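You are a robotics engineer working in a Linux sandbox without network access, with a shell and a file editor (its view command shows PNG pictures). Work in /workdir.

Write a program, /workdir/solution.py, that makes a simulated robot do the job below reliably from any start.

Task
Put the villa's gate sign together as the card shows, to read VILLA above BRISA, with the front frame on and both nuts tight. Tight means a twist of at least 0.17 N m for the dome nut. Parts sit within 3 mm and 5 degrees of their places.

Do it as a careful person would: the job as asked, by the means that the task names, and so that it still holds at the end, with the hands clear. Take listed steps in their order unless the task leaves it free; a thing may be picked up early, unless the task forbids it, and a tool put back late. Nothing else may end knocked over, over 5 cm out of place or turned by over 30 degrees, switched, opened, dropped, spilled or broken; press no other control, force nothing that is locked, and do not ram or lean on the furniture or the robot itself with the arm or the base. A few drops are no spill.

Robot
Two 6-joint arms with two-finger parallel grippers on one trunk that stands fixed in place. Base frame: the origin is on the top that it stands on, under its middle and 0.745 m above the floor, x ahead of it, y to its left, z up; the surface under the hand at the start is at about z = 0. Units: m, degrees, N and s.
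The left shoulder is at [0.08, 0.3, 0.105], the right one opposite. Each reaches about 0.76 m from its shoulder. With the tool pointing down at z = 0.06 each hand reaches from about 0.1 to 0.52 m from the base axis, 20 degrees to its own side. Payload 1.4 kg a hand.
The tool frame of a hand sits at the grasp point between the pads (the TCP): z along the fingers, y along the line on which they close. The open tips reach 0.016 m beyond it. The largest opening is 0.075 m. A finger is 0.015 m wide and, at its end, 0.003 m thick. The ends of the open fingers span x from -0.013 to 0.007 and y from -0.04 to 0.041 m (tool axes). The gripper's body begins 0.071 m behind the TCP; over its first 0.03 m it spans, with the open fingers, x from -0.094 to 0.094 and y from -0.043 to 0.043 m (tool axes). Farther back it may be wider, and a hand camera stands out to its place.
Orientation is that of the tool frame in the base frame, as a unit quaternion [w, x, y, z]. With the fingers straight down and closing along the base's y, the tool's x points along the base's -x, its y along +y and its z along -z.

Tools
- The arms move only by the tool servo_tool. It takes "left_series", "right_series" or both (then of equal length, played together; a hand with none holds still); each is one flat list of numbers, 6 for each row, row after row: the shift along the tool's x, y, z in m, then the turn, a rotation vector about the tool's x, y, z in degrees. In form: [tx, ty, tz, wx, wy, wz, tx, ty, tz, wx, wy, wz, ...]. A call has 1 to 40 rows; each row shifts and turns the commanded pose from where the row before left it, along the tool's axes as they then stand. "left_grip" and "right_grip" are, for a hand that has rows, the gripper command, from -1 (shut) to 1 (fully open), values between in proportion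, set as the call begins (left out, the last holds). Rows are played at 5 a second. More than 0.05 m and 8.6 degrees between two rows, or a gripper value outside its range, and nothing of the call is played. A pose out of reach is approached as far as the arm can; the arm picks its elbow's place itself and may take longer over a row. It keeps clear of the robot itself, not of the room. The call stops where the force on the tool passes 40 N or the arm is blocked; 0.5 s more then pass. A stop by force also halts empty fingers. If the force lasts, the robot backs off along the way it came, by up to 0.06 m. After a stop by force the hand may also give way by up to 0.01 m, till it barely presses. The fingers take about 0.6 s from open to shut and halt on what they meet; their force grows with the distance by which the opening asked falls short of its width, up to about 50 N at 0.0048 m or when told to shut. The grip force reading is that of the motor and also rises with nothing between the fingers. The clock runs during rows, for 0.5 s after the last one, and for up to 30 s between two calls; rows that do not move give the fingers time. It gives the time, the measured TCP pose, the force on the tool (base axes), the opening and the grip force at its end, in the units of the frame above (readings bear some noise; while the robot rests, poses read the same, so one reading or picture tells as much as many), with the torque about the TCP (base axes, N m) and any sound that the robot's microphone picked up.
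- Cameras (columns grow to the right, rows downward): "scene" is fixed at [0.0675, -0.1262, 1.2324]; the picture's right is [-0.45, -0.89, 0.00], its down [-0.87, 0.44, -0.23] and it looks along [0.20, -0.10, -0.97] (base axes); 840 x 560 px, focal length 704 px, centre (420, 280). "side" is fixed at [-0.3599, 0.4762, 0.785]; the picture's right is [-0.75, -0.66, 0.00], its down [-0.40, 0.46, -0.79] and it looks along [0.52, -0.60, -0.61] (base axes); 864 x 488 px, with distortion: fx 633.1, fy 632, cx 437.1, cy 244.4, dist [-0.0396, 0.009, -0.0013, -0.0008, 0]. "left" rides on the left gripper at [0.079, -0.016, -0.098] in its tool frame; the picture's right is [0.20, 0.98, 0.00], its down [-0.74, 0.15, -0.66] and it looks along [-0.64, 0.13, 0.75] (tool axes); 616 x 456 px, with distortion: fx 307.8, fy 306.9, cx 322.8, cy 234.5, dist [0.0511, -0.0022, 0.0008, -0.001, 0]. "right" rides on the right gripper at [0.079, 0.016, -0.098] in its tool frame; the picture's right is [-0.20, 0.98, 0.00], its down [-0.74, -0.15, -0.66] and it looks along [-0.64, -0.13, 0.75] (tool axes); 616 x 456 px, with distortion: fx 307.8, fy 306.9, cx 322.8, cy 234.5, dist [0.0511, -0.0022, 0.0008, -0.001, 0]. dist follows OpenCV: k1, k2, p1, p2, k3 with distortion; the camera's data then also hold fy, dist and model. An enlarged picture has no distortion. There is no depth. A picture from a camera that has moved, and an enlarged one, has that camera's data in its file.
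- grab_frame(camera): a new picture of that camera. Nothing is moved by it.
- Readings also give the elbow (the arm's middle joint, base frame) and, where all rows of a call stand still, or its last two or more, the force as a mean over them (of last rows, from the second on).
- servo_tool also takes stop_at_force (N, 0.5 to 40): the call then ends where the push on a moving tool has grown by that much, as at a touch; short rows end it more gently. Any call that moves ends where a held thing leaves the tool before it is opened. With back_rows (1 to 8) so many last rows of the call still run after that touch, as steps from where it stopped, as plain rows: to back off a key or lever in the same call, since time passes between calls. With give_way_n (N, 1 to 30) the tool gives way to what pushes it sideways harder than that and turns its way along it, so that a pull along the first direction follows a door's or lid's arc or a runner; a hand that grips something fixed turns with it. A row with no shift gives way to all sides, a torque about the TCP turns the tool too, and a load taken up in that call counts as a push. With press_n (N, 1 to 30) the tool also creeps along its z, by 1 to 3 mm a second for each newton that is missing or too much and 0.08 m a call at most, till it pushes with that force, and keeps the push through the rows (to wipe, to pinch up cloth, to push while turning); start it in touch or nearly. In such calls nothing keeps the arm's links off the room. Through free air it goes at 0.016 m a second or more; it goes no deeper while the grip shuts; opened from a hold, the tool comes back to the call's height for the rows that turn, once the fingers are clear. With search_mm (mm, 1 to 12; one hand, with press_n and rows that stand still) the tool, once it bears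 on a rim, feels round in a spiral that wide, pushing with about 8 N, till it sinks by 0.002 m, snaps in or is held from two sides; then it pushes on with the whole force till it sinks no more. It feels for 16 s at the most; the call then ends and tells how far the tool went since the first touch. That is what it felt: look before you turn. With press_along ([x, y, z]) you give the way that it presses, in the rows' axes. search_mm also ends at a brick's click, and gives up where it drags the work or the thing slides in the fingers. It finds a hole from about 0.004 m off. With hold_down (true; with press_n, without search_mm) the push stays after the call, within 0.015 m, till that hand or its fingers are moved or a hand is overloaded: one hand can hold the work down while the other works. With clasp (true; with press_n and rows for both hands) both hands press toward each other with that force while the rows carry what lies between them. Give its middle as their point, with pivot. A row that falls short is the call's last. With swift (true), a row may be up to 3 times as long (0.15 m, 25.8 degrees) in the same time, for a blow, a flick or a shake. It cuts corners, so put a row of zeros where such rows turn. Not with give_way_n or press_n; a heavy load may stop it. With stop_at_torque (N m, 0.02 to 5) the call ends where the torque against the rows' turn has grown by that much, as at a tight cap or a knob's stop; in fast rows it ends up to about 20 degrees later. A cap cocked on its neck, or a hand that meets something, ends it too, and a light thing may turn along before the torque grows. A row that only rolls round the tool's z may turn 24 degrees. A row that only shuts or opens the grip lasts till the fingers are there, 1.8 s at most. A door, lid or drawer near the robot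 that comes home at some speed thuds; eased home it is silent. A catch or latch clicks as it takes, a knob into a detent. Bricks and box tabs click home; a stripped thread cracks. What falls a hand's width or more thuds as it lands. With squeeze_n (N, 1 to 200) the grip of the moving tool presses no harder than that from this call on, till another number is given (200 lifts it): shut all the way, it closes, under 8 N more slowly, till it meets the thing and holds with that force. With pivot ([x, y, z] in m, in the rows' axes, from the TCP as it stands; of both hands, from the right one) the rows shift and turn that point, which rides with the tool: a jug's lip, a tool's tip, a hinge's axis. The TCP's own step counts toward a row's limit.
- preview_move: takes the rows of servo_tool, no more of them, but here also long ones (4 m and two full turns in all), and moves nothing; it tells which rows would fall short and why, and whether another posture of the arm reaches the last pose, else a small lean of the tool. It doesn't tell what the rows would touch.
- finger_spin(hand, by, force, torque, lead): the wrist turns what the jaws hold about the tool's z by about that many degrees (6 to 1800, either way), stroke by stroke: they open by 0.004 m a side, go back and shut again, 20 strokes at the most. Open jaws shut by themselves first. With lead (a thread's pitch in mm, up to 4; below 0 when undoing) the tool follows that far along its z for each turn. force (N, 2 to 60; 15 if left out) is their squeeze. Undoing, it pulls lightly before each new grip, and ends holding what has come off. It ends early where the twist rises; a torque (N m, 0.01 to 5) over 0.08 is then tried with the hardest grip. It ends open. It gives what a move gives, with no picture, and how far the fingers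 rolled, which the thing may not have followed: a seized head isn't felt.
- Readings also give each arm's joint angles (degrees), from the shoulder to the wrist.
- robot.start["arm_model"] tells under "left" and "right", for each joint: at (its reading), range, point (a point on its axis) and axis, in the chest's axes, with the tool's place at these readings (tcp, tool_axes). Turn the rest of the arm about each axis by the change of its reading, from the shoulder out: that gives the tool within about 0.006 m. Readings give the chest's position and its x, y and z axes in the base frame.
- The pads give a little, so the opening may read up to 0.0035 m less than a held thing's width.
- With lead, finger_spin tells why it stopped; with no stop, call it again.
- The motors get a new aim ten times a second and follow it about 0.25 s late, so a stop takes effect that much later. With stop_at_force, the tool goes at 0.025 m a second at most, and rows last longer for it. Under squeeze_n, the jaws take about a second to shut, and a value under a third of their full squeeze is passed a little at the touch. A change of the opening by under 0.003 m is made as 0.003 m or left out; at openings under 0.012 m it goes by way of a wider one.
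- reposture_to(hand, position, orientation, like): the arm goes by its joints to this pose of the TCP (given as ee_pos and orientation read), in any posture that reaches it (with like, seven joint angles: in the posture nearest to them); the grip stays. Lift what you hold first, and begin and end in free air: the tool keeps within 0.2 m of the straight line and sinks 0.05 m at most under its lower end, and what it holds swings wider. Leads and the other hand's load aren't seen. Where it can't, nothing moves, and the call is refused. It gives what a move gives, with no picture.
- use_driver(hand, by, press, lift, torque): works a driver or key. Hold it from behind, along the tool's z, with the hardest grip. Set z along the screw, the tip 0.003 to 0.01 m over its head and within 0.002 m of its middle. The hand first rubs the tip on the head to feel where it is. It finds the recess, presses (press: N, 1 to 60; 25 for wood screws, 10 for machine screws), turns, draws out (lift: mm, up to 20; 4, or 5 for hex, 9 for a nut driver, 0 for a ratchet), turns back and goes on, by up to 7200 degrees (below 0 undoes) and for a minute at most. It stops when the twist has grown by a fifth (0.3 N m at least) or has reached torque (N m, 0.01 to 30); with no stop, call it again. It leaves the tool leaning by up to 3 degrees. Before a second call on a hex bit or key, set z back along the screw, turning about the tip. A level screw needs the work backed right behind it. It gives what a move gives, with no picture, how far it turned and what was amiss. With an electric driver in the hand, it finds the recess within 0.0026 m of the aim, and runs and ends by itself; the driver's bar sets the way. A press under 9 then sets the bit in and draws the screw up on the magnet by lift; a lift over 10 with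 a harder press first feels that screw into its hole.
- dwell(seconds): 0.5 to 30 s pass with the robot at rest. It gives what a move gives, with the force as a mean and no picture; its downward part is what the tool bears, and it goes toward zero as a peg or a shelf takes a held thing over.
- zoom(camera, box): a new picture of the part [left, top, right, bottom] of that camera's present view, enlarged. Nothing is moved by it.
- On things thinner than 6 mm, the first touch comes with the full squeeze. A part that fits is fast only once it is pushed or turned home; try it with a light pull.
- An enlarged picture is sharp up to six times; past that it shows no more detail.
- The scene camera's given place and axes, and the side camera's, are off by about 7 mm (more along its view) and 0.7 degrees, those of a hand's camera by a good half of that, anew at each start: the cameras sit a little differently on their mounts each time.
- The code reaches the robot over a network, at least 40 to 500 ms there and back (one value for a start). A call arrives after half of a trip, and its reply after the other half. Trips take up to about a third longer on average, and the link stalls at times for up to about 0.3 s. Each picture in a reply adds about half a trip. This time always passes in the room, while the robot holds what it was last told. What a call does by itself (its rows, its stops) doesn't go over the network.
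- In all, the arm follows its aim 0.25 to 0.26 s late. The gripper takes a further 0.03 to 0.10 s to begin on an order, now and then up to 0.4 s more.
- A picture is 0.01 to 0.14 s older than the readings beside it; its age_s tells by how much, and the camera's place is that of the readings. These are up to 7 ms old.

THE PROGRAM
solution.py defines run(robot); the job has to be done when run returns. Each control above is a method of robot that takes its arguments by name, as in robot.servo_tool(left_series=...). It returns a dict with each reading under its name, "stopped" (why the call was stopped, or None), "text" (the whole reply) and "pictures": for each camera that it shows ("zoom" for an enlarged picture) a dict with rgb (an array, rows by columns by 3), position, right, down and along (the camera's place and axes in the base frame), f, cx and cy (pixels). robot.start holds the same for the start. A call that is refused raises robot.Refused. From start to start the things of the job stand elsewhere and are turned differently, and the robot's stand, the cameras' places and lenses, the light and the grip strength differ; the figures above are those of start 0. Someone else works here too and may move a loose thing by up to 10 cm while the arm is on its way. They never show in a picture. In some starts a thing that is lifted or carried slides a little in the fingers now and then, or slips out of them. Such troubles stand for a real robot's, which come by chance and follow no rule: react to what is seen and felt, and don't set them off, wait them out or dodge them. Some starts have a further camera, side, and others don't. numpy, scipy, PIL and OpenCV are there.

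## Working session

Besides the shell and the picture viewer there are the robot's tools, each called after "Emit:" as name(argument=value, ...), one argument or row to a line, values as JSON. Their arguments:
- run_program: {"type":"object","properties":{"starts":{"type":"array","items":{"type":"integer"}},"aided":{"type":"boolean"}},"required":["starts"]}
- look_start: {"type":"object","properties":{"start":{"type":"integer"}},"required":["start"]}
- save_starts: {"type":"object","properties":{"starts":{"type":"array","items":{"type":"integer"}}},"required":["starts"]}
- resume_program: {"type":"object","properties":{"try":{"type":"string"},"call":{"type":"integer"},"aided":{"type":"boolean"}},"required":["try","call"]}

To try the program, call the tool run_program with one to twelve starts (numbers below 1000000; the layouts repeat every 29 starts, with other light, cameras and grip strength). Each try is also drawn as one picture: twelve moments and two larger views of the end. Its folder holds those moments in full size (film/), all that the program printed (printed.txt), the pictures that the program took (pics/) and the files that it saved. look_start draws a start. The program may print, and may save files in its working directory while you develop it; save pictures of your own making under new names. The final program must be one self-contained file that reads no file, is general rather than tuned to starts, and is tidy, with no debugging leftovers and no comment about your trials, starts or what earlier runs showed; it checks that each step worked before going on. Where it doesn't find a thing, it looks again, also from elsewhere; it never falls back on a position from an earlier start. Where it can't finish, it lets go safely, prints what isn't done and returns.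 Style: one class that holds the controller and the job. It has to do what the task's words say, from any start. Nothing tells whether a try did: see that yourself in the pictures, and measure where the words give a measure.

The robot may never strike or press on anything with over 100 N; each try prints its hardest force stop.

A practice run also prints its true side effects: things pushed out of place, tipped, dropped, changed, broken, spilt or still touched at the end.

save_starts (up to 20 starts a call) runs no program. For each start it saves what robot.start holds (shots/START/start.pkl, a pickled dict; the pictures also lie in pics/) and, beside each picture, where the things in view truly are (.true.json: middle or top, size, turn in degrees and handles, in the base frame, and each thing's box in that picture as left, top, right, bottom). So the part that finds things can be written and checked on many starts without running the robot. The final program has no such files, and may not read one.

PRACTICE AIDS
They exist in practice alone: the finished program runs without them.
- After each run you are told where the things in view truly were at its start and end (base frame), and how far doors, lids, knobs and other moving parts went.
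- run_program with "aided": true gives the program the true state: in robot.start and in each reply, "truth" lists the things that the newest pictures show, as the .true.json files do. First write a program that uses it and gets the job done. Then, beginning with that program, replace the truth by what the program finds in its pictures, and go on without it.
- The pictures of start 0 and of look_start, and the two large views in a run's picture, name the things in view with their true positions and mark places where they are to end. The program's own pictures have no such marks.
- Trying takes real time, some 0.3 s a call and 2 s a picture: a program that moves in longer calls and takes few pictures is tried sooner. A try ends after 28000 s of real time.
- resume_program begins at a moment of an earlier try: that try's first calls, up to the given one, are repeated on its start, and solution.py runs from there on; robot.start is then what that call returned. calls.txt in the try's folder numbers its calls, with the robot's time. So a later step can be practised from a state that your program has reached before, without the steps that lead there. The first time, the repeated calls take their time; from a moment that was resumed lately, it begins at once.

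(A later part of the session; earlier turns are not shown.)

```bash
cd /workdir; cat parts/b_vision.py
```

```text
# ---------------------------------------------------------------- shapes of the parts

TILE_TOP, PLATE_TOP, WALL_TOP, BOSS_TOP, STUD_TOP, REST_TOP, FRAME_TOP, NUT_TOP = 9, 4, 9, 13.1, 26.2, 14, 5, 18.5
STUD_X, ROW_Y, PITCH, NUT_SEAT = 100, 33.5, 30.45, BOSS_TOP + FRAME_TOP
POT_TOP, CARD_TOP = 118, 280
TABLE, MAP, CELL = (-80, 680, -780, 780), np.array([-320, 800, -920, 920]), 2
WORDS = ("VILLA", "BRISA")
PLATE = [(118, -20), (118, 20), (85, 70.6), (-85, 70.6), (-118, 20), (-118, -20), (-85, -70.6), (85, -70.6)]
NUT_PROFILE = [(12, 0), (12.5, 0.5), (12.8, 1.6), (12.8, 9.8), (12.5, 11.3), (12, 11.8), (9.2, 15), (7.3, 16.6),
               (4, 18)]
NUTS, KNURL, BELLY = ("nut", "toppled nut"), 6, 12.7
LETTERS = {
    "V": [(3, [(-7.4, 9.6), (0.2, -9)]), (1.4, [(0.2, -10.5), (8, 9.6)]), (1.2, [(-11.2, 9.6), (-1.8, 9.6)]),
          (1.2, [(3.8, 9.6), (11.6, 9.6)])],
    "I": [(3, [(0, 9), (0, -10)]), (1.2, [(-5, 9.6), (5, 9.6)]), (1.2, [(-5, -10.4), (5, -10.4)])],
    "L": [(3, [(-3.8, 9), (-3.8, -10)]), (1.2, [(-9, 9.6), (1.8, 9.6)]),
          (1.4, [(-9, -10.4), (7, -10.2), (8.6, -4.5)])],
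    "A": [(3, [(0, 8), (7.4, -10)]), (1.4, [(-0.4, 9.6), (-8, -10)]), (1.2, [(-5, -3.3), (4, -3.3)]),
          (1.2, [(-11.6, -10.4), (-3.5, -10.4)]), (1.2, [(1.8, -10.4), (11, -10.4)])],
    "B": [(3, [(-4, 9), (-4, -10)]), (1.2, [(-9, 9.6), (2, 9.6), (5, 7.5), (5, 2.5), (2, 0), (-4, 0)]),
          (1.2, [(2, 0), (6.5, -2.5), (6.5, -8), (3, -10.4), (-9, -10.4)]),
          (3, [(5.6, 6.5), (5.6, 3.5)]), (3, [(7.3, -3.5), (7.3, -7)])],
    "R": [(3, [(-4.6, 9), (-4.6, -10)]), (1.2, [(-9.6, 9.6), (2, 9.6), (5, 7.5), (5, 2.3), (2, -0.5), (-4, -0.5)]),
          (1.2, [(-9.6, -10.4), (0.5, -10.4)]), (3, [(5.8, 6.5), (5.8, 3.3)]),
          (2.6, [(3.5, -1.5), (5.5, -4.5), (6.5, -9), (8.5, -10)])],
    "S": [(1.3, [(5.8, 4), (5.8, 9.5), (4, 8.3), (0, 9.7), (-4, 8.8), (-6, 6)]),
          (2.8, [(-5.8, 5), (-4.5, 2.3), (4, -1.8), (5.9, -5)]),
          (1.3, [(6, -6), (4, -9.5), (0, -10.5), (-5, -9), (-7, -10.3), (-7, -3.5)])],
}
BLUE_INSIDE, DARK_INSIDE, BRASS_INSIDE = np.eye(3)


# A model of a part is a function of the eye's place. It gives points on edges, their directions and their colour cue.

def line(a, b, count, inset=0.08):
    """Points and directions along an edge. Seen from above, the inside lies to the left."""
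    a, b = (np.append(p, 0)[:3].astype(float) for p in (a, b))
    points = a + np.linspace(inset, 1 - inset, count)[:, None] * (b - a)
    return points, np.tile((b - a) / np.linalg.norm(b - a), (count, 1))


def arc(centre, radius, angles, sense=1):
    c, s = np.cos(angles), np.sin(angles)
    return np.append(centre, 0)[:3] + np.c_[c, s, 0 * c] * radius, np.c_[-s, c, 0 * c] * sense


def skyline(edge, profile, eye):
    """Moves an edge to that point of its cross-section (outward, up) which stands out most for the eye."""
    points, along = edge
    out = np.c_[along[:, 1], -along[:, 0], 0 * along[:, 0]]
    options = np.stack([points + out * a + (0, 0, b) for a, b in profile], 1)
    angle = np.arctan2(((options - eye) * out[:, None]).sum(-1), eye[2] - options[..., 2])
    return options[np.arange(len(points)), angle.argmax(1)], along


def flanks(centre, radius, low, high, eye, count):
    """The two straight outlines of an upright cylinder."""
    toward = eye[:2] - centre
    angles = np.arctan2(toward[1], toward[0]) + np.array([1, -1]) * np.arccos(min(radius / np.hypot(*toward), 1))
    right, left = arc(centre, radius, angles)[0][:, :2]
    return [line((*right, low), (*right, high), count), line((*left, high), (*left, low), count)]


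def joined(edges, colour):
    points, along = (np.vstack(part) for part in zip(*edges))
    return points, along, np.tile(colour, (len(points), 1))


def merged(models):
    return tuple(np.vstack(column) for column in zip(*models))


def tile_edges(eye, sides=True):
    w, end, band = 14.86, 28.9, 18
    x, t = np.linspace(13.5, -13.5, 20), np.linspace(0, 2 * np.pi, 14, endpoint=False)
    wave = np.c_[x, -20.36 - 1.15 * np.sin(x * 0.419), 0 * x], np.c_[-1 + 0 * x, 0.482 * np.cos(x * 0.419), 0 * x]
    dot = np.c_[5.97 * np.cos(t), 22.24 - 3.1 * np.sin(t), 0 * t], np.c_[-5.97 * np.sin(t), -3.1 * np.cos(t), 0 * t]
    edges = [line((w, end), (-w, end), 12), line((-w, band), (w, band), 14), line((-w, -end), (w, -end), 12), wave, dot]
    if sides:
        edges += [line((-w, end), (-w, band), 7, 0.15), line((w, band), (w, end), 7, 0.15),
                  line((w, -end), (w, -21), 6, 0.15), line((-w, -21), (-w, -end), 6, 0.15)]
    points, along, colour = joined(edges, BLUE_INSIDE)
    return points + (0, 0, TILE_TOP), along, colour


laid_tile_edges = partial(tile_edges, sides=False)


def scroll_edges(eye):
    """The outer outlines of the two spirals of round rod."""
    angles, round_rod = np.linspace(335, 505, 16) * DEG, arc((0, 2.74), 3.23, np.linspace(-80, 80, 17) * DEG)[0][:, :2]
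    points, along = arc((-24.05, 86.05), 15.37 - 1.04 * (angles[:, None] - np.pi), angles)
    return [skyline((points * (s, 1, 1), along * (1, s, 1)), round_rod, eye) for s in (1, -1)]


def sign_edges(eye, framed=False):
    edges = scroll_edges(eye)
    for a, b in zip(PLATE, PLATE[1:] + PLATE[:1]):
        profile = [(-0.3, 0), (0, 0.4), (0, PLATE_TOP - 0.4), (-0.3, PLATE_TOP)]
        points, along = line(a, b, 44 if a[1] == b[1] else 18, 0.04)
        if a[1] == b[1]:
            profile += [(-3.75, WALL_TOP)] + [(0, BOSS_TOP + FRAME_TOP)] * framed
        points, along = skyline((points, along), profile, eye)
        keep = ((np.abs(points[:, 0]) > 47) | (points[:, 1] < 60)) & (points[:, 2] < BOSS_TOP)
        edges.append((points[keep], along[keep]))
    studs = [edge for x in (-STUD_X, STUD_X) for edge in flanks(np.array([x, 0]), 2.9, 19.5, STUD_TOP - 1.2, eye, 4)]
    return merged([joined(edges, DARK_INSIDE), joined(studs, -DARK_INSIDE)])


def frame_edges(eye):
    edges = []
    for s in (1, -1):
        for a, b, count in (((85, 70.7), (-85, 70.7), 34), ((85, 14), (85, 70.7), 12), ((85, -70.7), (85, -14), 12),
                            ((-74, 60), (74, 60), 30), ((74, 60), (74, 6.9), 12), ((74, 6.9), (-74, 6.9), 30),
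                            ((-74, 6.9), (-74, 60), 12)):
            edges.append(line(np.multiply(a, s), np.multiply(b, s), count, 0.06))
        edges.append(arc((STUD_X * s, 0), 12.95, np.linspace(-2.2, 2.2, 14) + (s < 0) * np.pi))
    profile = [(-0.3, 0), (0, 0.3), (0, FRAME_TOP - 0.3), (-0.3, FRAME_TOP)]
    return joined([skyline(edge, profile, eye) for edge in edges], DARK_INSIDE)


def toppled(tilt):
    """A nut on its side or its dome. The middle of its knurl is then always about equally high."""
    return shift(z=BELLY) @ turn(1, tilt) @ shift(z=-KNURL) if tilt else np.eye(4)


def nut_edges(eye, tilt=0):
    """The outline of a nut, and the rim of its hole where that faces the eye."""
    rest, angles = toppled(tilt), np.linspace(0, 2 * np.pi, 48, endpoint=False)
    body = apply(rest, np.vstack([arc((0, 0, z), radius, angles)[0] for radius, z in NUT_PROFILE]))
    rays = (body - eye) @ Rotation.align_vectors([eye], [(0, 0, 1)])[0].as_matrix()
    ring = cv2.convexHull(np.float32(rays[:, :2] / rays[:, 2:] * np.linalg.norm(eye)), returnPoints=False)[:, 0]
    length = np.cumsum(np.linalg.norm(rays[ring, :2] - np.roll(rays[ring, :2], 1, 0), axis=1))
    marks = np.linspace(0, length[-1], 68, endpoint=False) + np.array([[-0.3], [0], [0.3]])
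    before, points, after = np.stack([np.interp(marks, length, axis, period=length[-1]) for axis in body[ring].T], -1)
    edges = [joined([(points, after - before)], BRASS_INSIDE)]
    if rest[:3, 2] @ eye < -0.4 * np.linalg.norm(eye):
        points, along = arc((0, 0, 0.5), 3, angles[::2], -1)
        edges.append(joined([(apply(rest, points), along @ rest[:3, :3].T)], DARK_INSIDE))
    return merged(edges)


def foot_edges(eye):
    """The inner end of the plate that an arm stands on."""
    corners = [(34.5, 50), (34.5, 98), (-34.5, 98), (-34.5, 50)]
    edges = [skyline(line(a, b, 16, 0.1), [(0, 0), (0, 5)], eye) for a, b in zip(corners, corners[1:])]
    return joined(edges, DARK_INSIDE)


def finger_edges(eye, opening=75):
    shape, edges = np.array([(-29.7, 0.2, -11.8), (-5.6, 0, 15.9), (5.7, 0, 16), (5.8, 1.3, 16.15), (5.8, 2.1, 16.15),
                             (5.4, 2.9, 16.6), (5.5, 7.8, -11), (5.6, 16.4, -31.8)]), []
    for s in (1, -1):
        corners = shape * (1, s, 1) + (0, s * opening / 2, 0)
        for i, count in ((0, 14), (1, 8), (3, 4), (5, 14), (6, 10)):
            edges.append(line(*corners[i:i + 2][::-s], count, 0.12))
    return joined(edges, DARK_INSIDE)


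def hand_blocks(opening):
    """Corners of convex blocks that cover the gripper as its own camera sees it."""
    fingers = [np.vstack([box(x, (s * opening / 2, s * (opening / 2 + thick)), (z,)) for x, thick, z in levels])
               for s in (1, -1) for levels in ((((-6.7, 6.3), 3.5, 17), ((-31, 6.3), 8.5, -11)),
                                               (((-31, 6.3), 8.5, -11), ((-70, 6.3), 30, -62)))]
    return fingers + [box((-94, 8), (-62, 62), (-58, -100))]


def rectangle(x0, x1, y0, y1):
    return np.array([(x0, y0), (x1, y0), (x1, y1), (x0, y1)], float)


def disc(x, y, a, b=None):
    return arc((x, y), (a, b or a, 0), np.linspace(0, 2 * np.pi, 24))[0][:, :2]


def prism(polygon, low, high):
    return np.vstack([np.c_[polygon, np.full(len(polygon), z)] for z in (low, high)])


WOOD, IRON, WHITE, BLUE, TEAL, YELLOW, BRASS = ((160, 128, 90), (52, 50, 50), (185, 180, 165), (35, 55, 125),
                                                (60, 115, 135), (190, 160, 40), (135, 90, 30))
TONES = np.array([[0.17, 1, 0], [0.17, -1, -1], [0.17, 0, 1]], np.float32)
TILE_SHAPE = rectangle(-15, 15, -29, 29)
FRAME_SHAPES = [rectangle(-85, 85, 60, 70.7), rectangle(-85, 85, -70.7, -60), rectangle(-STUD_X, STUD_X, -7, 7),
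                rectangle(74, 85, -70, 70), rectangle(-85, -74, -70, 70), disc(STUD_X, 0, 13), disc(-STUD_X, 0, 13)]
REST_SHAPES = [rectangle(47, 61, -78, 78), rectangle(-61, -47, -78, 78)]
SIGN_SHAPES = [np.array(PLATE, float), disc(-25, 85, 16), disc(25, 85, 16)]
SIGN_IRON = SIGN_SHAPES[1:] + [rectangle(-76, 76, -6, 6)] + [shape * s for s in (1, -1) for shape in (
    rectangle(-85, 85, 61, 73), np.array([(74, -73), (87, -73), (120, -21), (120, 21), (87, 73), (74, 73)]))]
TILE_PAINT = [(WHITE, TILE_SHAPE), (BLUE, rectangle(-15, 15, 18, 29)), (YELLOW, disc(0, 22.2, 6, 3.1)),
              (TEAL, rectangle(-15, 15, -29, -20.4)), ((140, 140, 150), rectangle(-8, 8, -11, 10))]
SIGN_PAINT = [(IRON, shape) for shape in SIGN_SHAPES]
FRAME_PAINT = [(IRON, shape) for shape in FRAME_SHAPES]
# How a part may look: half the size of the template, its step, the turns to try, the ground, the coloured polygons.
LOOKS = {
    "sign": (130, 5, range(0, 360, 6), WOOD, SIGN_PAINT),
    "sign with tiles": (130, 5, range(0, 360, 6), WOOD, SIGN_PAINT + [(WOOD, rectangle(-76, 76, -62, 62))]),
    "frame on rest": (116, 4, range(-180, 0, 4), WOOD, FRAME_PAINT + [(IRON, shape) for shape in REST_SHAPES]),
    "frame": (116, 4, range(-180, 0, 4), WOOD, FRAME_PAINT),
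    "frame on sign": (116, 4, range(-180, 0, 4), WOOD, FRAME_PAINT),
    "tile": (35, 2.5, range(0, 360, 10), WOOD, TILE_PAINT),
    "tile on sign": (35, 2.5, range(0, 360, 10), (95, 95, 100), TILE_PAINT),
    "nut": (22, 2, [0], WOOD, [(BRASS, disc(0, 0, 13))]),
    "nut on sign": (22, 2, [0], (95, 95, 100), [(BRASS, disc(0, 0, 13))]),
}
EDGES = {"tile": tile_edges, "nut": nut_edges, "frame": frame_edges}
FACE = {"tile": TILE_TOP, "nut": 9, "sign": PLATE_TOP, "frame": FRAME_TOP / 2}


# ---------------------------------------------------------------- seeing

def camera_pose(picture):
    axes = np.array([picture["right"], picture["down"], picture["along"]], float).T
    return pose(nearest_rotation(axes), np.multiply(picture["position"], 1000))


def make_view(picture, T):
    """A picture with its lens and pose, cues that are low on blue, iron and brass, and a mask of what to ignore."""
    rgb = picture["rgb"].astype(np.float32)
    cues = rgb[..., 0] - rgb[..., 2], rgb.max(-1) - 0.4 * rgb.min(-1), np.log(rgb + 12) @ np.float32([-40, -80, 120])
    return {"image": rgb, "cues": np.dstack(cues), "hidden": np.zeros(rgb.shape[:2], np.uint8), "pose": T,
            "f": picture["f"], "cx": picture["cx"], "cy": picture["cy"]}


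def project(view, points):
    P = apply(inverse(view["pose"]), points)
    depth = np.maximum(P[..., 2], 1)
    return P[..., :2] / depth[..., None] * view["f"] + (view["cx"], view["cy"]), depth


def sample(image, uv, outside=0):
    uv = (uv - 0.5).astype(np.float32)
    return cv2.remap(image, uv[..., 0], uv[..., 1], cv2.INTER_LINEAR, borderValue=(outside,) * 4)


def plane_grid(x0, x1, y0, y1, step):
    x, y = np.meshgrid(np.arange(x0, x1, step) + step / 2, np.arange(y0, y1, step) + step / 2)
    return np.stack([x, y, 0 * x], -1)


def colours(view, grid):
    """Log brightness, redness and blueness at the points of a grid; not a number where they are not in view."""
    uv, depth = project(view, grid)
    blur = 0.4 * np.linalg.norm(grid[0, 1] - grid[0, 0]) * view["f"] / np.median(depth)
    image = cv2.GaussianBlur(view["image"], (0, 0), float(np.clip(blur, 0.3, 8)))
    image[view["hidden"] > 0] = np.nan
    return np.log(sample(image, uv, np.nan) + 12) @ TONES


def masked(view, blocks):
    """The view with convex blocks, given by their corners, left out of account."""
    hidden = view["hidden"].copy()
    for block in blocks:
        uv, depth = project(view, block)
        if (depth > 1).any():
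            cv2.fillConvexPoly(hidden, cv2.convexHull(np.clip(uv, -9999, 9999).astype(np.int32)), 1)
    return {**view, "hidden": hidden}


@lru_cache(maxsize=None)
def template(look, degrees):
    half, step, _, ground, shapes = LOOKS[look]
    count = 4 * round(half / step)
    image = np.full((2 * count, 2 * count, 3), ground, np.float32)
    for colour, polygon in shapes:
        corners = polygon @ turn(2, degrees * DEG)[:2, :2].T * 4 / step + count - 0.5
        cv2.fillPoly(image, [np.round(corners).astype(np.int32)], colour)
    return np.log(cv2.resize(image, None, fx=0.25, fy=0.25, interpolation=cv2.INTER_AREA) + 12) @ TONES


def spot(view, look, z, bounds):
    """Places within bounds (x0, x1, y0, y1) that look like a part, best first, as (likeness, pose)."""
    half, step, angles = LOOKS[look][:3]
    grid = plane_grid(*np.add(bounds, (-half, half, -half, half)), step) + (0, 0, z + FACE[look.split()[0]])
    image = colours(view, grid)
    if np.isnan(image).all():
        return []
    image = np.nan_to_num(image - np.nanmedian(image, (0, 1)))
    pattern = template(look, 0)
    size, ones = len(pattern), np.ones(pattern.shape[:2], np.float32)
    total = [cv2.matchTemplate(image[..., i], ones, cv2.TM_CCORR) for i in range(3)]
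    spread = cv2.matchTemplate((image ** 2).sum(-1), ones, cv2.TM_CCORR) - sum(t * t for t in total) / ones.size
    scores = np.stack([cv2.matchTemplate(image, template(look, angle), cv2.TM_CCOEFF) for angle in angles])
    best = 2 * scores.max(0) / (spread + pattern.var((0, 1)).sum() * ones.size)
    peaks = np.argwhere((best == cv2.dilate(best, np.ones((size // 2 | 1,) * 2))) & (best > 0.25))
    found = [(best[j, i], flat(*grid[j, i, :2] + (size - 1) * step / 2, angles[scores[:, j, i].argmax()] * DEG, z))
             for j, i in peaks]
    return sorted(found, key=lambda item: -item[0])


def outline(view, T, model):
    """The model's visible edge points with their colour cues, pixels, outward normals and pixels per mm."""
    points, along, colour = model(apply(inverse(T), view["pose"][None, :3, 3])[0])
    uv, depth = project(view, apply(T, points))
    tangent = project(view, apply(T, points + 0.05 * along))[0] - uv
    normal = tangent[:, ::-1] * (-1, 1) / (np.linalg.norm(tangent, axis=1, keepdims=True) + 1e-9)
    seen = ((sample(view["hidden"], uv[:, None], 1)[:, 0] == 0) & (uv > 5).all(1)
            & (uv < np.array(view["image"].shape[1::-1]) - 5).all(1))
    return points[seen], colour[seen], uv[seen], normal[seen], view["f"] / depth[seen]


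def sweep(view, model, guess, radius, width):
    """Slides the model's outline across the picture. Returns the pose with the best contrast."""
    points, colour, uv, normal, scale = outline(view, guess, model)
    if len(points) < 8:
        return guess
    count = int(np.ceil(1.5 * radius / width))
    offsets = plane_grid(-count - 0.5, count, -count - 0.5, count, 1).reshape(-1, 3) * radius / count
    image = cv2.GaussianBlur(view["cues"], (0, 0), float(np.clip(0.5 * width * scale.mean(), 0.5, 8)))
    spots = uv[:, None] + offsets[:, :2] * scale[:, None, None]
    across = (normal * width * scale[:, None])[:, None]
    rise = ((sample(image, spots + across, np.nan) - sample(image, spots - across, np.nan)) * colour[:, None]).sum(-1)
    score = (np.nan_to_num(np.tanh(rise / 35)) * (sample(view["hidden"], spots, 1) == 0)).mean(0)
    return pose(p=view["pose"][:3, :3] @ offsets[score.argmax()]) @ guess


def find_edges(view, T, model, reach):
    """Looks for the model's edges within reach. Returns model points, image normals, found pixels, and which count."""
    points, colour, uv, normal, scale = outline(view, T, model)
    if not len(points):
        return points, normal, uv, np.zeros(0, bool)
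    step = np.maximum(reach * scale / 24, 0.25)
    count, half = 24, int(np.clip(1.2 / np.median(step), 1, 5) + 0.5)
    offsets = np.arange(-count - half, count + half + 1) * step[:, None]
    spots = uv[:, None] + offsets[..., None] * normal[:, None]
    profile = sum(sample(view["cues"], spots + k * normal[:, None, ::-1] * (1, -1)) for k in (-2, -1, 0, 1, 2)) / 5
    value = (profile * colour[:, None]).sum(-1)
    rise = value[:, 2 * half:] - value[:, :-2 * half]
    rise *= sample(view["hidden"], spots[:, half:-half], 1) == 0
    peak = (rise * np.exp(-0.5 * (np.arange(-count, count + 1) / count) ** 2))[:, 1:-1].argmax(1) + 1
    a, b, c = (rise[np.arange(len(peak)), peak + k] for k in (-1, 0, 1))
    fine = np.clip(0.5 * (a - c) / np.minimum(a - 2 * b + c, -1e-6), -1, 1)
    good = (b >= a) & (b >= c) & (b > max(4, 0.15 * np.percentile(b, 80)))
    return points, normal, uv + normal * ((peak - count + fine) * step)[:, None], good


def fit(view, model, guess, slack, reaches, start=None):
    """Refines a pose on the edges in a view. Slack is the guess's uncertainty (mm, degrees) in its own axes.

    Returns the pose, the share of the visible edge points that agree with it, and their number.
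    """
    T, prior = guess if start is None else start, np.diag(1 / (np.multiply(slack, (1, 1, 1, DEG, DEG, DEG))) ** 2)
    for reach in reaches:
        points, normal, target, good = find_edges(view, T, model, reach)
        for _ in range(5):
            M = inverse(view["pose"]) @ T
            P = apply(M, points)
            uv, pixel = P[:, :2] / P[:, 2:] * view["f"] + (view["cx"], view["cy"]), P[:, 2] / view["f"]
            error, noise = ((target - uv) * normal).sum(1) * pixel, np.hypot(0.5 * pixel, 0.1)
            push = np.c_[normal, -(normal * P[:, :2]).sum(1) / P[:, 2]] @ M[:3, :3]
            J = np.c_[push, np.cross(points, push)]
            weighted = J.T * good / noise ** 2 / (1 + (error / np.maximum(1.5 * noise, reach / 4)) ** 2) ** 2
            pull = weighted @ error - prior @ to_vector(inverse(guess) @ T)
            T = T @ to_pose(np.linalg.solve(prior + weighted @ J, pull))
    agree = np.sum(good & (np.abs(error) < 2.5 * noise))
    return T, agree / max(len(good), 1), agree


def best_fit(fits):
    return max(fits, key=lambda result: result[2])


def locate(view, model, guess, radius, slack):
    """The best fit within radius of a guess, as fit gives it."""
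    reaches = [reach for reach in (16, 8, 4, 2, 1, 0.6) if reach <= max(radius, 2)]
    fits = [fit(view, model, guess, slack, reaches)]
    if fits[0][1] < 0.8 and radius > 2:
        start = sweep(view, model, guess, radius, np.clip(radius / 12, 0.7, 2))
        fits += [fit(view, model, guess, slack, reaches[-n:], start) for n in (3, 5)]
    return best_fit(fits)


def locate_toppled(view, guess):
    """The best fit of a nut that is not upright, as locate gives it, with its tilt and how dark its hole is.

    An outline can suit two tilts. Lying on the side is then taken to be the likelier one.
    """
    fits = [locate(view, nut_edges, guess @ turn(2, yaw * DEG) @ toppled(tilt * DEG), 6, (4, 4, 4, 20, 20, 0.01))
            for tilt in (90, 130, 165) for yaw in range(0, 360, 45)]
    T, share, count = max(fits, key=lambda result: result[1] * result[2] * (1.3 if abs(result[0][2, 2]) < 0.15 else 1))
    face = plane_grid(-7, 7, -7, 7, 1)
    light, radii = colours(view, apply(T, face))[..., 0], np.linalg.norm(face, axis=-1)
    tilt, yaw = np.arccos(T[2, 2]), np.arctan2(T[1, 2], T[0, 2])
    x, y, z = apply(T, [(0, 0, KNURL)])[0]
    return flat(x, y, yaw, z - BELLY), share, count, tilt, np.median(light[radii > 4.5]) - np.median(light[radii < 2.2])


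def read_letter(view, T):
    """The letter on a tile, its lead over the next best one, and its likeness."""
    grid = plane_grid(-13, 13, -14, 14, 0.5) + (0, 0, TILE_TOP)
    ink = -colours(view, apply(T, grid))[..., 0]
    seen = np.isfinite(ink)
    if seen.mean() < 0.5:
        return None, 0, 0
    scores = {}
    for letter, strokes in LETTERS.items():
        drawn = np.zeros((280, 260), np.float32)
        for width, stroke in strokes:
            corners = np.round((np.array(stroke) + (13, 14)) * 10).astype(np.int32)
            cv2.polylines(drawn, [corners], False, 1, int(width * 10))
        drawn = cv2.GaussianBlur(cv2.resize(drawn, ink.shape[::-1], interpolation=cv2.INTER_AREA), (0, 0), 0.8)
        scores[letter] = np.corrcoef(drawn[seen], ink[seen])[0, 1]
    first, second = sorted(scores, key=scores.get)[:-3:-1]
    return first, scores[first] - scores[second], scores[first]


def scenery(view, sign, frames):
    """Heights of the pots and the card over the map's cells; not a number where the view does not tell."""
    grid = plane_grid(*MAP, 2 * CELL)
    tones = colours(view, grid)
    unseen = np.isnan(tones[..., 0])
    middle = (grid[..., 0] > 100) & (grid[..., 0] < 500) & (np.abs(grid[..., 1]) < 600) & ~unseen
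    if middle.sum() < 2000:
        return np.nan
    light, red, blue = np.moveaxis(np.nan_to_num(tones - np.median(tones[middle], 0)), -1, 0)
    known = np.zeros(unseen.shape, np.uint8)
    for T, shape in [(sign, rectangle(-125, 125, -78, 108))] + [(T, rectangle(-120, 120, -85, 85)) for T in frames]:
        if T is not None:
            paint(known, T, shape, 1, 0, 2 * CELL)

    def cleaned(mask, *steps):
        mask = (mask & (known == 0)).astype(np.uint8)
        for operation, size in steps:
            kernel = cv2.getStructuringElement(cv2.MORPH_ELLIPSE, (size // (2 * CELL) | 1,) * 2)
            mask = cv2.morphologyEx(mask, operation, kernel)
        return mask

    clay = cleaned((red > 0.14) & (light < 0.12), (cv2.MORPH_CLOSE, 14), (cv2.MORPH_OPEN, 10), (cv2.MORPH_CLOSE, 60),
                   (cv2.MORPH_OPEN, 40))
    for contour in cv2.findContours(clay, cv2.RETR_EXTERNAL, cv2.CHAIN_APPROX_SIMPLE)[0]:
        if np.ptp(contour[:, 0], axis=0).max() * 2 * CELL < 260:
            cv2.fillConvexPoly(clay, cv2.convexHull(contour), 1)
    eye = view["pose"][:3, 3]
    behind = eye[:2] + (grid[..., :2] - eye[:2]) * eye[2] / (eye[2] - 60)
    pots = clay & sample(clay | unseen, (behind - MAP[::2]) / (2 * CELL), 1)
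    pots = cv2.dilate(pots, cv2.getStructuringElement(cv2.MORPH_ELLIPSE, (13, 13)))
    card = cleaned((blue - red > 0.28) & (grid[..., 0] > 430), (cv2.MORPH_CLOSE, 10), (cv2.MORPH_OPEN, 70))
    depth = np.cumsum(np.maximum.accumulate(card, 1), 1) * 2 * CELL
    ramp = np.roll(np.minimum(3 * depth, CARD_TOP).astype(np.float32), -2, 1)
    heights = np.maximum(pots * np.float32(POT_TOP), cv2.dilate(ramp, np.ones((9, 1))))
    heights[unseen & (heights == 0)] = np.nan
    return cv2.resize(heights, None, fx=2, fy=2, interpolation=cv2.INTER_NEAREST)


def paint(heights, T, polygon, height, margin, cell=CELL):
    """Raises a map of heights over a polygon of the part at T."""
    corners = (apply(T, prism(polygon, 0, 0))[:len(polygon), :2] - MAP[::2]) / cell - 0.5
    corners, layer = [np.round(corners * 16).astype(np.int32)], np.zeros(heights.shape, np.uint8)
    cv2.fillPoly(layer, corners, 1, shift=4)
    if margin >= cell:
        cv2.polylines(layer, corners, True, 1, round(2 * margin / cell), shift=4)
    heights[(layer > 0) & (heights < height)] = height
```

```bash
cd /workdir; ls runs | grep 048; d=$(ls -d runs/048_start11759*); grep -n "== tile B" $d/trace.txt | head; n=$(grep -n "== tile B" $d/trace.txt | head -1 | cut -d: -f1); sed -n "$((n-3)),$((n+60))p" $d/trace.txt | cut -c1-220
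```

```text
048_start11603
048_start11633
048_start11663
048_start11693
048_start11723
048_start11759
048_start11795
048_start11831
57:50 89s == tile B at [   8.  113.    0. -157.] left cost 2.4 grasp 58 0.4 to (1, 0)
94:78 141s == tile B at [   8.  113.    0. -157.] right cost 4.5 grasp 58 1.8 to (1, 0)
50 89s [24] sight tile moved [ 2.23 -1.56 -2.03 -1.34 -0.54  0.  ] 0.94 92
50 89s bearings right [0. 0. 0. 0.]
50 89s [25] survey: missing {}
50 89s == tile B at [   8.  113.    0. -157.] left cost 2.4 grasp 58 0.4 to (1, 0)
50 89s routes right [-142.   15.   72.   82.   90.    0.] worst 0
52 98s lag [ 0.31  0.97  0.04 -0.21 -0.62  0.15] was [-0.25  0.25  0.25 -0.25 -0.25 -0.25]
52 98s routes left [-116.   -3.  123.   69.   83.   42.] worst 12649
53 98s ODD {'left hand would fall short': 'row 25, 26, 27, 28, 29, 30, 31, 32, 33, 34, 35, 36, 37, 38, 39 (row 25: the arm would meet'} None
54 98s ODD {'left hand would fall short': 'row 25, 26, 27, 28, 29, 30, 31, 32, 33, 34, 35, 36, 37, 38, 39 (row 25: the arm would meet'} None
54 98s penalty inf
54 98s == tile V at [ 384. -144.    0.   92.] right cost 2.6 grasp 58 0.0 to (0, 0)
54 98s routes right [ 18.  17.  99.  65.  91. 107.] worst 0
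55 98s routes right [ 18.  17.  99.  65.  91. 107.] worst 0
57 107s lag [ 0.02  0.75  0.49 -0.35 -0.46  0.07] was [-0.25  0.25  0.25 -0.25 -0.25 -0.25]
58 107s [28] sight tile moved [-0.33 -0.46 -1.36 -0.15  0.06  0.02] 0.92 90
59 111s lag [-0.42  0.21 -0.24  0.05 -0.21 -0.47] was [-0.25  0.25  0.25 -0.25 -0.25 -0.25]
60 111s [29] sight tile moved [ 0.27  0.34 -0.2   0.02  0.1  -0.08] 0.97 95
60 111s hover 15: miss 1.51 [ 0.31 -1.49  2.09  0.21  0.07 -0.03]
61 113s lag [-0.05  0.2  -0.11 -0.03  0.2  -0.04] was [-0.33  0.23  0.   -0.1  -0.23 -0.36]
62 113s [30] sight tile moved [-0.18  0.04 -0.07  0.03 -0.09  0.01] 0.93 91
62 113s hover 15: miss 0.35 [-0.24 -0.25  0.27  0.16  0.3  -0.02]
63 116s sunk to [ 0.35 -0.37 -0.61  0.01  0.14 -0.18]
64 117s gripped 56.9 force 52.5
66 120s [32] hold tile changed [0.29 0.13 0.61 0.   0.31 0.02] 0.92 72
66 120s slot (0, 0) low -61.20 high 61.20
66 120s routes right [ 64.  43.  58.  80.  91. -26.] worst 0
68 128s lag [-0.31  0.45  0.53 -0.27 -0.69 -0.49] was [-0.19  0.22 -0.05 -0.06 -0.02 -0.2 ]
69 128s [34] hold tile changed [ 0.17 -0.08  0.19  0.13 -0.74 -0.06] 0.94 73
69 128s [35] sight sign moved [ 0.49 -0.43  1.3   0.17  0.07  0.06] 0.96 64
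70 130s lag [-0.2   0.22  0.26 -0.36 -0.5  -0.01] was [-0.25  0.25  0.25 -0.25 -0.25 -0.25]
71 130s [36] hold tile changed [ 0.03 -0.06  0.18 -0.3   0.26  0.1 ] 0.97 76
71 130s [37] sight sign moved [-0.29  0.22 -0.19 -0.05 -0.01  0.07] 0.98 79
71 130s hover 24: miss 1.57 [ 1.33 -0.84 -0.45 -0.09 -0.05 -0.21]
72 133s lag [-0.31  0.01  0.99 -0.88 -0.49 -0.16] was [-0.22  0.24  0.26 -0.3  -0.37 -0.13]
73 133s [38] hold tile changed [-0.   -0.02  0.05 -0.17  0.18  0.05] 0.94 73
73 133s [39] sight sign moved [ 0.11  0.03  0.15 -0.09 -0.03  0.02] 0.95 78
73 133s hover 12: miss 0.79 [-0.79  0.04 -1.56 -0.01 -0.09 -0.08]
74 135s sunk to [-0.97  0.18  0.47 -0.09 -0.17 -0.08]
78 141s [40] sight sign moved [-0.45 -1.73  0.56 -0.15 -0.09  0.08] 0.94 95
78 141s [41] tile (0, 0) off [-0.37  0.36 -0.07  0.38 -0.2  -0.18] 0.92 66
78 141s == tile B at [   8.  113.    0. -157.] right cost 4.5 grasp 58 1.8 to (1, 0)
78 141s routes right [ 99.  29.  79.  68. 106.  76.] worst 15784
79 141s routes right [ 99.  29.  79.  68. 106.  76.] worst 15956
81 147s lag [-0.3   0.53  1.22 -0.77 -0.54 -0.28] was [-0.27  0.12  0.62 -0.59 -0.43 -0.15]
82 147s [43] sight tile moved [-0.4  -0.2   1.44 -0.66 -0.1  -0.13] 0.97 95
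83 149s lag [-0.41  0.46 -0.57  0.2  -0.23 -0.35] was [-0.25  0.25  0.25 -0.25 -0.25 -0.25]
84 149s [44] sight tile moved [-0.18 -0.09  0.24 -0.1   0.03  0.13] 0.84 82
84 149s hover 15: miss 2.46 [ 2.38 -1.7   1.79  0.23  0.09  0.01]
85 152s lag [-0.23  0.34 -0.27  0.21 -0.19 -0.47] was [-0.33  0.36 -0.16 -0.02 -0.24 -0.3 ]
86 152s [45] sight tile moved [-0.18 -0.32  0.51 -0.03 -0.01  0.05] 0.86 84
86 152s hover 15: miss 0.48 [-0.15  0.04  1.19 -0.03  0.01  0.33]
87 154s sunk to [-0.26 -0.95  0.19  0.31  0.08  0.29]
88 156s gripped 56.9 force 52.0
90 159s [47] hold tile changed [ 1.36  0.19 -0.06  0.05  0.03  0.28] 0.86 66
90 159s slot (1, 0) low -61.20 high 61.20
90 159s routes right [ 69.  17.  95.  52.  85. -19.] worst 11864
91 159s ODD {'right hand would fall short': 'row 6, 7, 8, 9, 10, 11, 12, 13, 14, 15, 16, 17, 18, 19, 21, 22, 23 (row 6: the arm would m'} None
92 159s ODD {'right hand would fall short': 'row 6, 7, 8, 9, 10, 11, 12, 13, 14, 15, 16, 17, 18, 19, 20, 21 (row 6: the arm would meet '} None
93 159s ODD {'right hand would fall short': 'row 6, 7, 8, 9, 10, 11, 12, 13, 14, 15, 16, 17, 18, 19, 20, 21, 22, 23 (row 6: the arm wou'} None
94 159s ODD {'right hand would fall short': 'row 6, 7, 8, 9, 10, 11, 12, 13, 14, 15, 16, 17, 18, 19, 20, 21, 23 (row 6: the arm would m'} None
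95 159s ODD {'right hand would fall short': 'row 7, 8, 9, 10, 11, 12, 13, 14, 15, 16, 17, 18, 19, 20, 21, 23, 25 (row 7: the arm would '} None
96 159s ODD {'right hand would fall short': 'row 8, 9, 10, 11, 12, 13, 14, 15, 16, 17, 18, 19, 20, 21, 22, 23 (row 8: the arm would mee'} None
97 162s ODD {'right hand out of reach, approached as far as the arm can': "row 4 (row 4: the arm would meet the robot's body; short by 0.004 m and 2.0 degrees)"} None
97 162s SETBACK the right arm was stopped: right hand out of reach, approached as far as the arm can
```

View /workdir/shots/14/pics/000_scene.png

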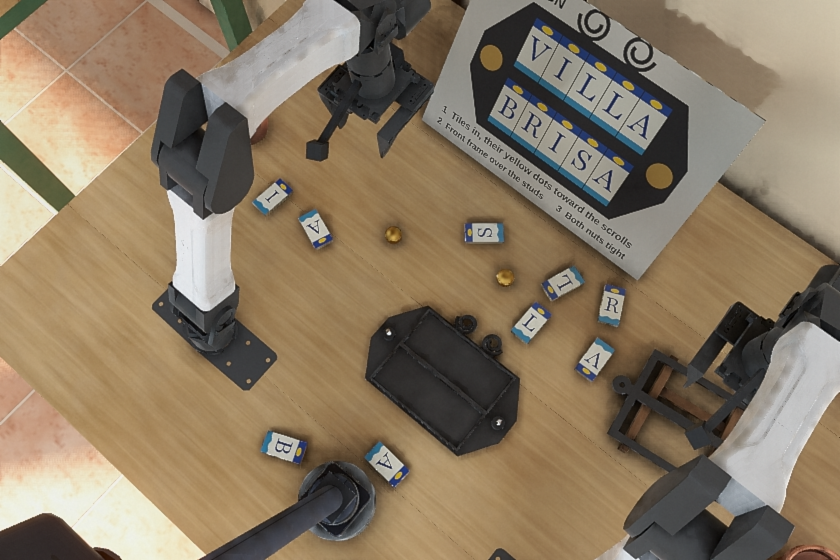

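```bash
cd /workdir; ls runs/048_start11759/film | head -30; ls runs | grep -E "start(14|43|72|1058)$"; for d in runs/*; do s=${d##*start}; if [[ $s =~ ^[0-9]+$ ]] && [ $((s % 29)) = 14 ]; then echo $d; grep "== tile B" $d/trace.txt | head -8; fi; done; grep -h "worst" runs/04[268]*/trace.txt | awk '{print $NF}' | sort -n | awk '{a[NR]=$1} END {print NR; for(i=0;i<40;i++) printf "%s ", a[NR-i]}'
```

```text
00_0s.png
01_20s.png
02_35s.png
03_53s.png
04_65s.png
05_84s.png
06_98s.png
07_120s.png
08_135s.png
09_164s.png
10_184s.png
11_205s.png
030_start14
037_start14
runs/030_start14
567 890s == tile B at [   9.   99.    0. -158.] right cost 15.3 grasp 58 1.8 to [ 225. -185.  150.]
645 1016s == tile B at [   9.   99.    0. -158.] left cost 18.8 grasp 58 0.0 to [255. 175.  60.]
649 1028s == tile B at [   9.   99.    0. -158.] left cost 21.3 grasp 58 6.0 to (1, 0)
runs/037_start14
284 468s == tile B at [   9.   99.    0. -158.] right cost 15.3 grasp 58 1.8 to [ 225. -185.  -60.]
524 870s == tile B at [   9.   99.    0. -158.] left cost 18.9 grasp 58 0.0 to [255. 175.  60.]
526 870s == tile B at [   9.   99.    0. -158.] left cost 21.3 grasp 58 6.0 to (1, 0)
runs/048_start11759
50 89s == tile B at [   8.  113.    0. -157.] left cost 2.4 grasp 58 0.4 to (1, 0)
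78 141s == tile B at [   8.  113.    0. -157.] right cost 4.5 grasp 58 1.8 to (1, 0)
1939
15956 15784 12856 12649 12120 11864 10880 10833 10832 10830 10829 10829 10829 10829 10828 10828 10828 10828 6107 4997 4997 4593 4592 4564 4563 3646 3414 3247 3247 3241 3241 3174 3151 3151 2706 2500 2481 2481 2135 2084 
```

View /workdir/runs/048_start11759/film.png

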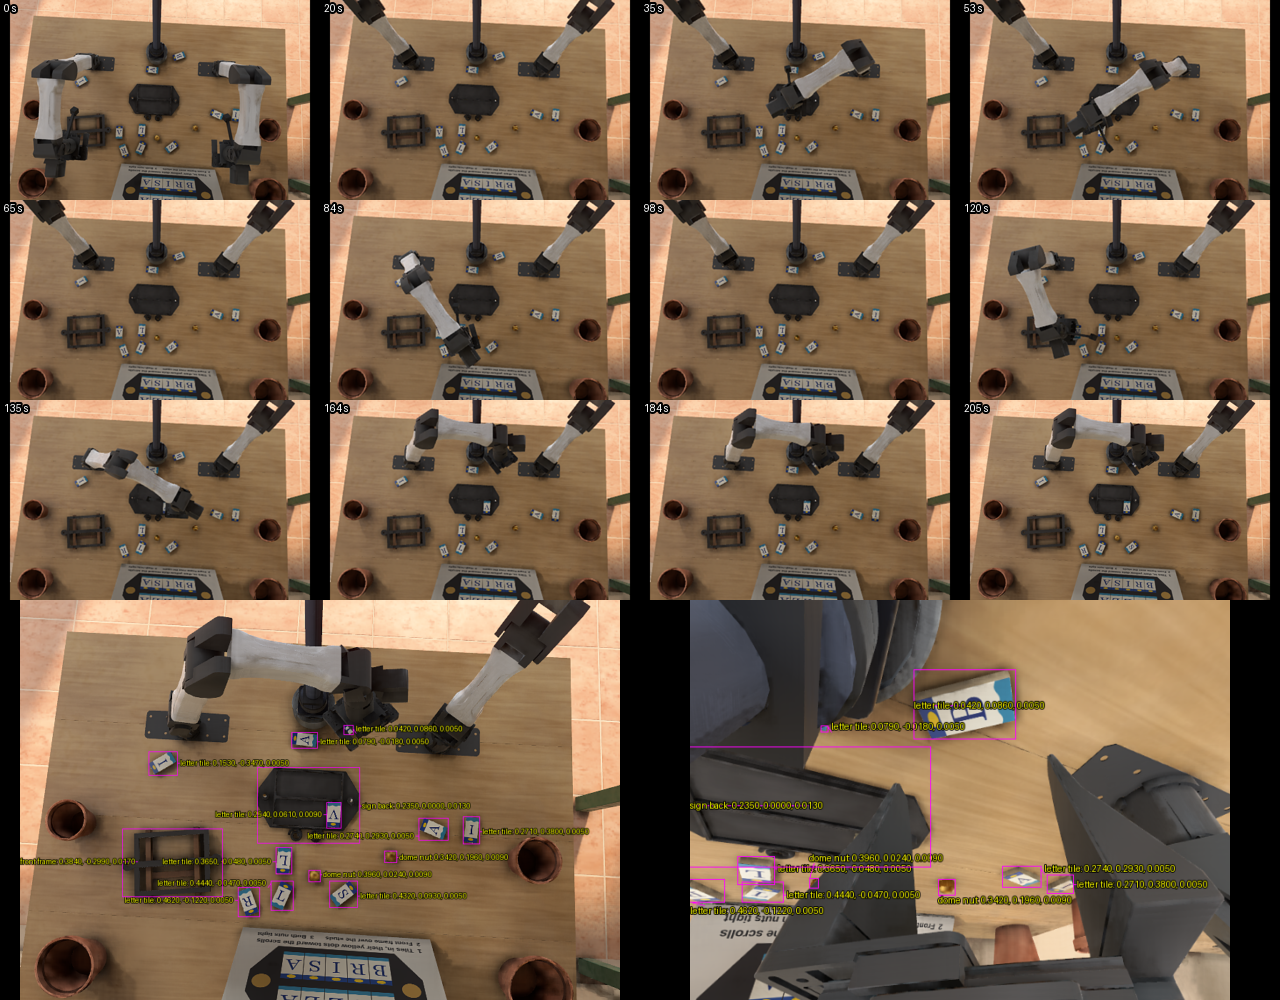

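```bash
cd /workdir; grep "worst" runs/04[268]*/trace.txt | awk '$NF>600' | sed 's/trace.txt://' | cut -c1-130 | awk '{c[$1]++; if (c[$1]<=7) print}' | head -90
```

```text
runs/042_start24/391 626s routes left [-87.   0. 122.  63.  76.  59.] worst 1438
runs/042_start24/398 643s routes left [-61.   1. 117.  61.  90.  -3.] worst 717
runs/042_start24/399 643s routes left [-61.   1. 117.  61.  90.  -3.] worst 717
runs/042_start26/254 390s routes right [ 82.   5. 113.  54.  92.  36.] worst 3174
runs/046_start3036/41 74s routes right [79. 35. 67. 77. 90. 79.] worst 3646
runs/046_start3036/208 345s routes left [-90. -11. 127.  60.  90.  41.] worst 2084
runs/046_start3036/209 345s routes left [-90. -11. 127.  60.  90.  41.] worst 2084
runs/046_start3036/218 361s routes left [-17.  -9. 125.  61.  90.  72.] worst 699
runs/046_start7074/48 80s routes right [ 86.  31.  77.  68.  89. -84.] worst 4997
runs/046_start7074/49 80s routes right [ 86.  31.  77.  68.  89. -84.] worst 4997
runs/046_start7074/58 98s routes right [ 57.  28.  81.  67.  90. -32.] worst 1261
runs/048_start11603/201 292s routes right [ 84. -18. 131.  55.  87.  -4.] worst 2706
runs/048_start11633/101 179s routes left [-89.  31.  76.  66. 100.  60.] worst 2481
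runs/048_start11633/102 179s routes left [-89.  31.  76.  66. 100.  60.] worst 2481
runs/048_start11633/112 216s routes left [-47.  10. 104.  57.  98.  45.] worst 1250
runs/048_start11663/74 118s routes left [-86.  41.  61.  77.  91. -64.] worst 1507
runs/048_start11663/76 118s routes left [-89.  37.  68.  72.  84. -67.] worst 6107
runs/048_start11663/212 330s routes right [ 61.  40.  62.  69.  86. -31.] worst 3414
runs/048_start11693/157 248s routes right [ 83.  30.  78.  70.  91. -56.] worst 3151
runs/048_start11693/158 248s routes right [ 83.  30.  78.  70.  91. -56.] worst 3151
runs/048_start11693/256 402s routes right [ 91. -22. 134.  50.  87. -16.] worst 653
runs/048_start11693/257 402s routes right [ 91. -22. 134.  50.  87. -16.] worst 653
runs/048_start11693/266 421s routes right [  2.   5. 111.  63. 108.  91.] worst 1334
runs/048_start11723/210 411s routes right [ 87.  -0. 127.  66. 110. -56.] worst 2500
runs/048_start11723/217 430s routes right [ 45. -10. 128.  64.  89.  80.] worst 614
runs/048_start11723/218 430s routes right [ 45. -10. 128.  64.  89.  80.] worst 614
runs/048_start11759/52 98s routes left [-116.   -3.  123.   69.   83.   42.] worst 12649
runs/048_start11759/78 141s routes right [ 99.  29.  79.  68. 106.  76.] worst 15784
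runs/048_start11759/79 141s routes right [ 99.  29.  79.  68. 106.  76.] worst 15956
runs/048_start11759/90 159s routes right [ 69.  17.  95.  52.  85. -19.] worst 11864
runs/048_start11759/98 163s routes right [ 32. -13. 128.  58. 105.  62.] worst 12856
runs/048_start11759/106 166s routes right [ 32. -13. 128.  58. 105.  62.] worst 12120
runs/048_start11759/117 178s routes right [-142.   15.   72.   82.   90.    0.] worst 10880
runs/048_start11759/124 181s routes right [-142.   15.   72.   82.   90.    0.] worst 10833
runs/048_start11759/131 183s routes right [-142.   15.   72.   82.   90.    0.] worst 10832
runs/048_start11759/138 185s routes right [-142.   15.   72.   82.   90.    0.] worst 10830
runs/048_start11759/145 188s routes right [-142.   15.   72.   82.   90.    0.] worst 10829
runs/048_start11759/152 190s routes right [-142.   15.   72.   82.   90.    0.] worst 10829
runs/048_start11759/159 192s routes right [-142.   15.   72.   82.   90.    0.] worst 10829
runs/048_start11759/166 194s routes right [-142.   15.   72.   82.   90.    0.] worst 10828
runs/048_start11759/173 197s routes right [-142.   15.   72.   82.   90.    0.] worst 10828
runs/048_start11759/180 199s routes right [-142.   15.   72.   82.   90.    0.] worst 10828
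runs/048_start11759/187 201s routes right [-142.   15.   72.   82.   90.    0.] worst 10829
runs/048_start11759/194 203s routes right [-142.   15.   72.   82.   90.    0.] worst 10828
runs/048_start11795/488 847s routes left [ -70.    0.   90.   83.   90. -100.] worst 3241
runs/048_start11795/493 853s routes left [-65.   0.  90.  83.  90.  90.] worst 4593
runs/048_start11795/525 912s routes right [ 70.   0.  90.  83.  90. 100.] worst 3247
runs/048_start11795/530 917s routes right [ 65.   0.  90.  83.  90. -90.] worst 4564
runs/048_start11795/785 1346s routes left [ -70.    0.   90.   83.   90. -100.] worst 3241
runs/048_start11795/790 1352s routes left [-65.   0.  90.  83.  90.  90.] worst 4592
runs/048_start11795/822 1410s routes right [ 70.   0.  90.  83.  90. 100.] worst 3247
runs/048_start11795/828 1416s routes right [ 65.   0.  90.  83.  90. -90.] worst 4563
runs/048_start11831/183 280s routes left [-85.   2. 124.  64.  72.  63.] worst 2135
runs/048_start11831/191 300s routes left [-45.  -7. 125.  62.  93. -75.] worst 1407
runs/048_start11831/192 300s routes left [-45.  -7. 125.  62.  93. -75.] worst 1407
```

```bash
cd /workdir; sed -n '/== tile B/,+40p' runs/037_start14/trace.txt | grep -E "==|routes|ODD|penalty|SETBACK|gripped" | cut -c1-200 | head -40; grep -n "== tile A at \[ *[0-9][0-9]\. " runs/037_start14/trace.txt
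```

```text
284 468s == tile B at [   9.   99.    0. -158.] right cost 15.3 grasp 58 1.8 to [ 225. -185.  -60.]
284 468s routes right [85. 43. 61. 83. 77. 61.] worst 8588
285 468s ODD {'right hand would fall short': "row 37 (row 37: the arm would meet the robot's body; short by 0.014 m and 0.0 degrees; no "} None
286 468s ODD {'right hand would fall short': "row 36, 37 (row 36: the arm would meet the robot's body; short by 0.004 m and 0.0 degrees;"} None
286 468s penalty inf
286 468s == tile I at [ 158. -352.    0. -146.] right cost 16.0 grasp 30 4.6 to [ 225. -185. -150.]
286 468s routes right [-39.  -5. 129.  73.  88.  16.] worst 0
287 468s routes right [-39.  -5. 129.  73.  88.  16.] worst 0
295 484s gripped 29.2 force 52.3
296 487s ODD {} stopped in row 8 (right hand): the held thing left the tool; the commanded pose is now the measured one
296 487s SETBACK the right arm was stopped: stopped in row 8 (right hand): the held thing left the tool; the commanded pose is now the measured one
297 488s routes right [ 6. 25. 92. 62. 76. 97.] worst 0
304 504s routes right [-142.   15.   72.   82.   90.    0.] worst 0
317 512s routes left [75.  0. 90. 85. 90.  0.] worst 0
319 527s routes right [-75.   0.  90.  85.  90.   0.] worst 0
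524 870s == tile B at [   9.   99.    0. -158.] left cost 18.9 grasp 58 0.0 to [255. 175.  60.]
524 870s routes left [ -89.  -21.  135.   69.   89. -110.] worst 0
525 870s ODD {'left hand would fall short': "row 39 (row 39: the arm would meet the robot's body; short by 0.003 m and 0.0 degrees; no "} None
526 870s penalty 10
526 870s == tile B at [   9.   99.    0. -158.] left cost 21.3 grasp 58 6.0 to (1, 0)
526 870s routes left [-89. -24. 137.  61. 112.  69.] worst 7469
527 870s routes left [-89. -24. 137.  61. 112.  69.] worst 7469
535 885s gripped 56.9 force 52.0
537 888s routes left [-54. -12. 129.  47. 104.  35.] worst 3803
550 908s == frame None at [ 386. -306.   14.  -83.] right cost 1.2 grasp 13.8 0.0 to [223.  -7. -90.]
550 908s routes left [142.  15.  72.  82.  90.   0.] worst 0
140:145 234s == tile A at [ 82. -24.   0. 176.] left cost 10.0 grasp 58 4.0 to (1, 4)
```

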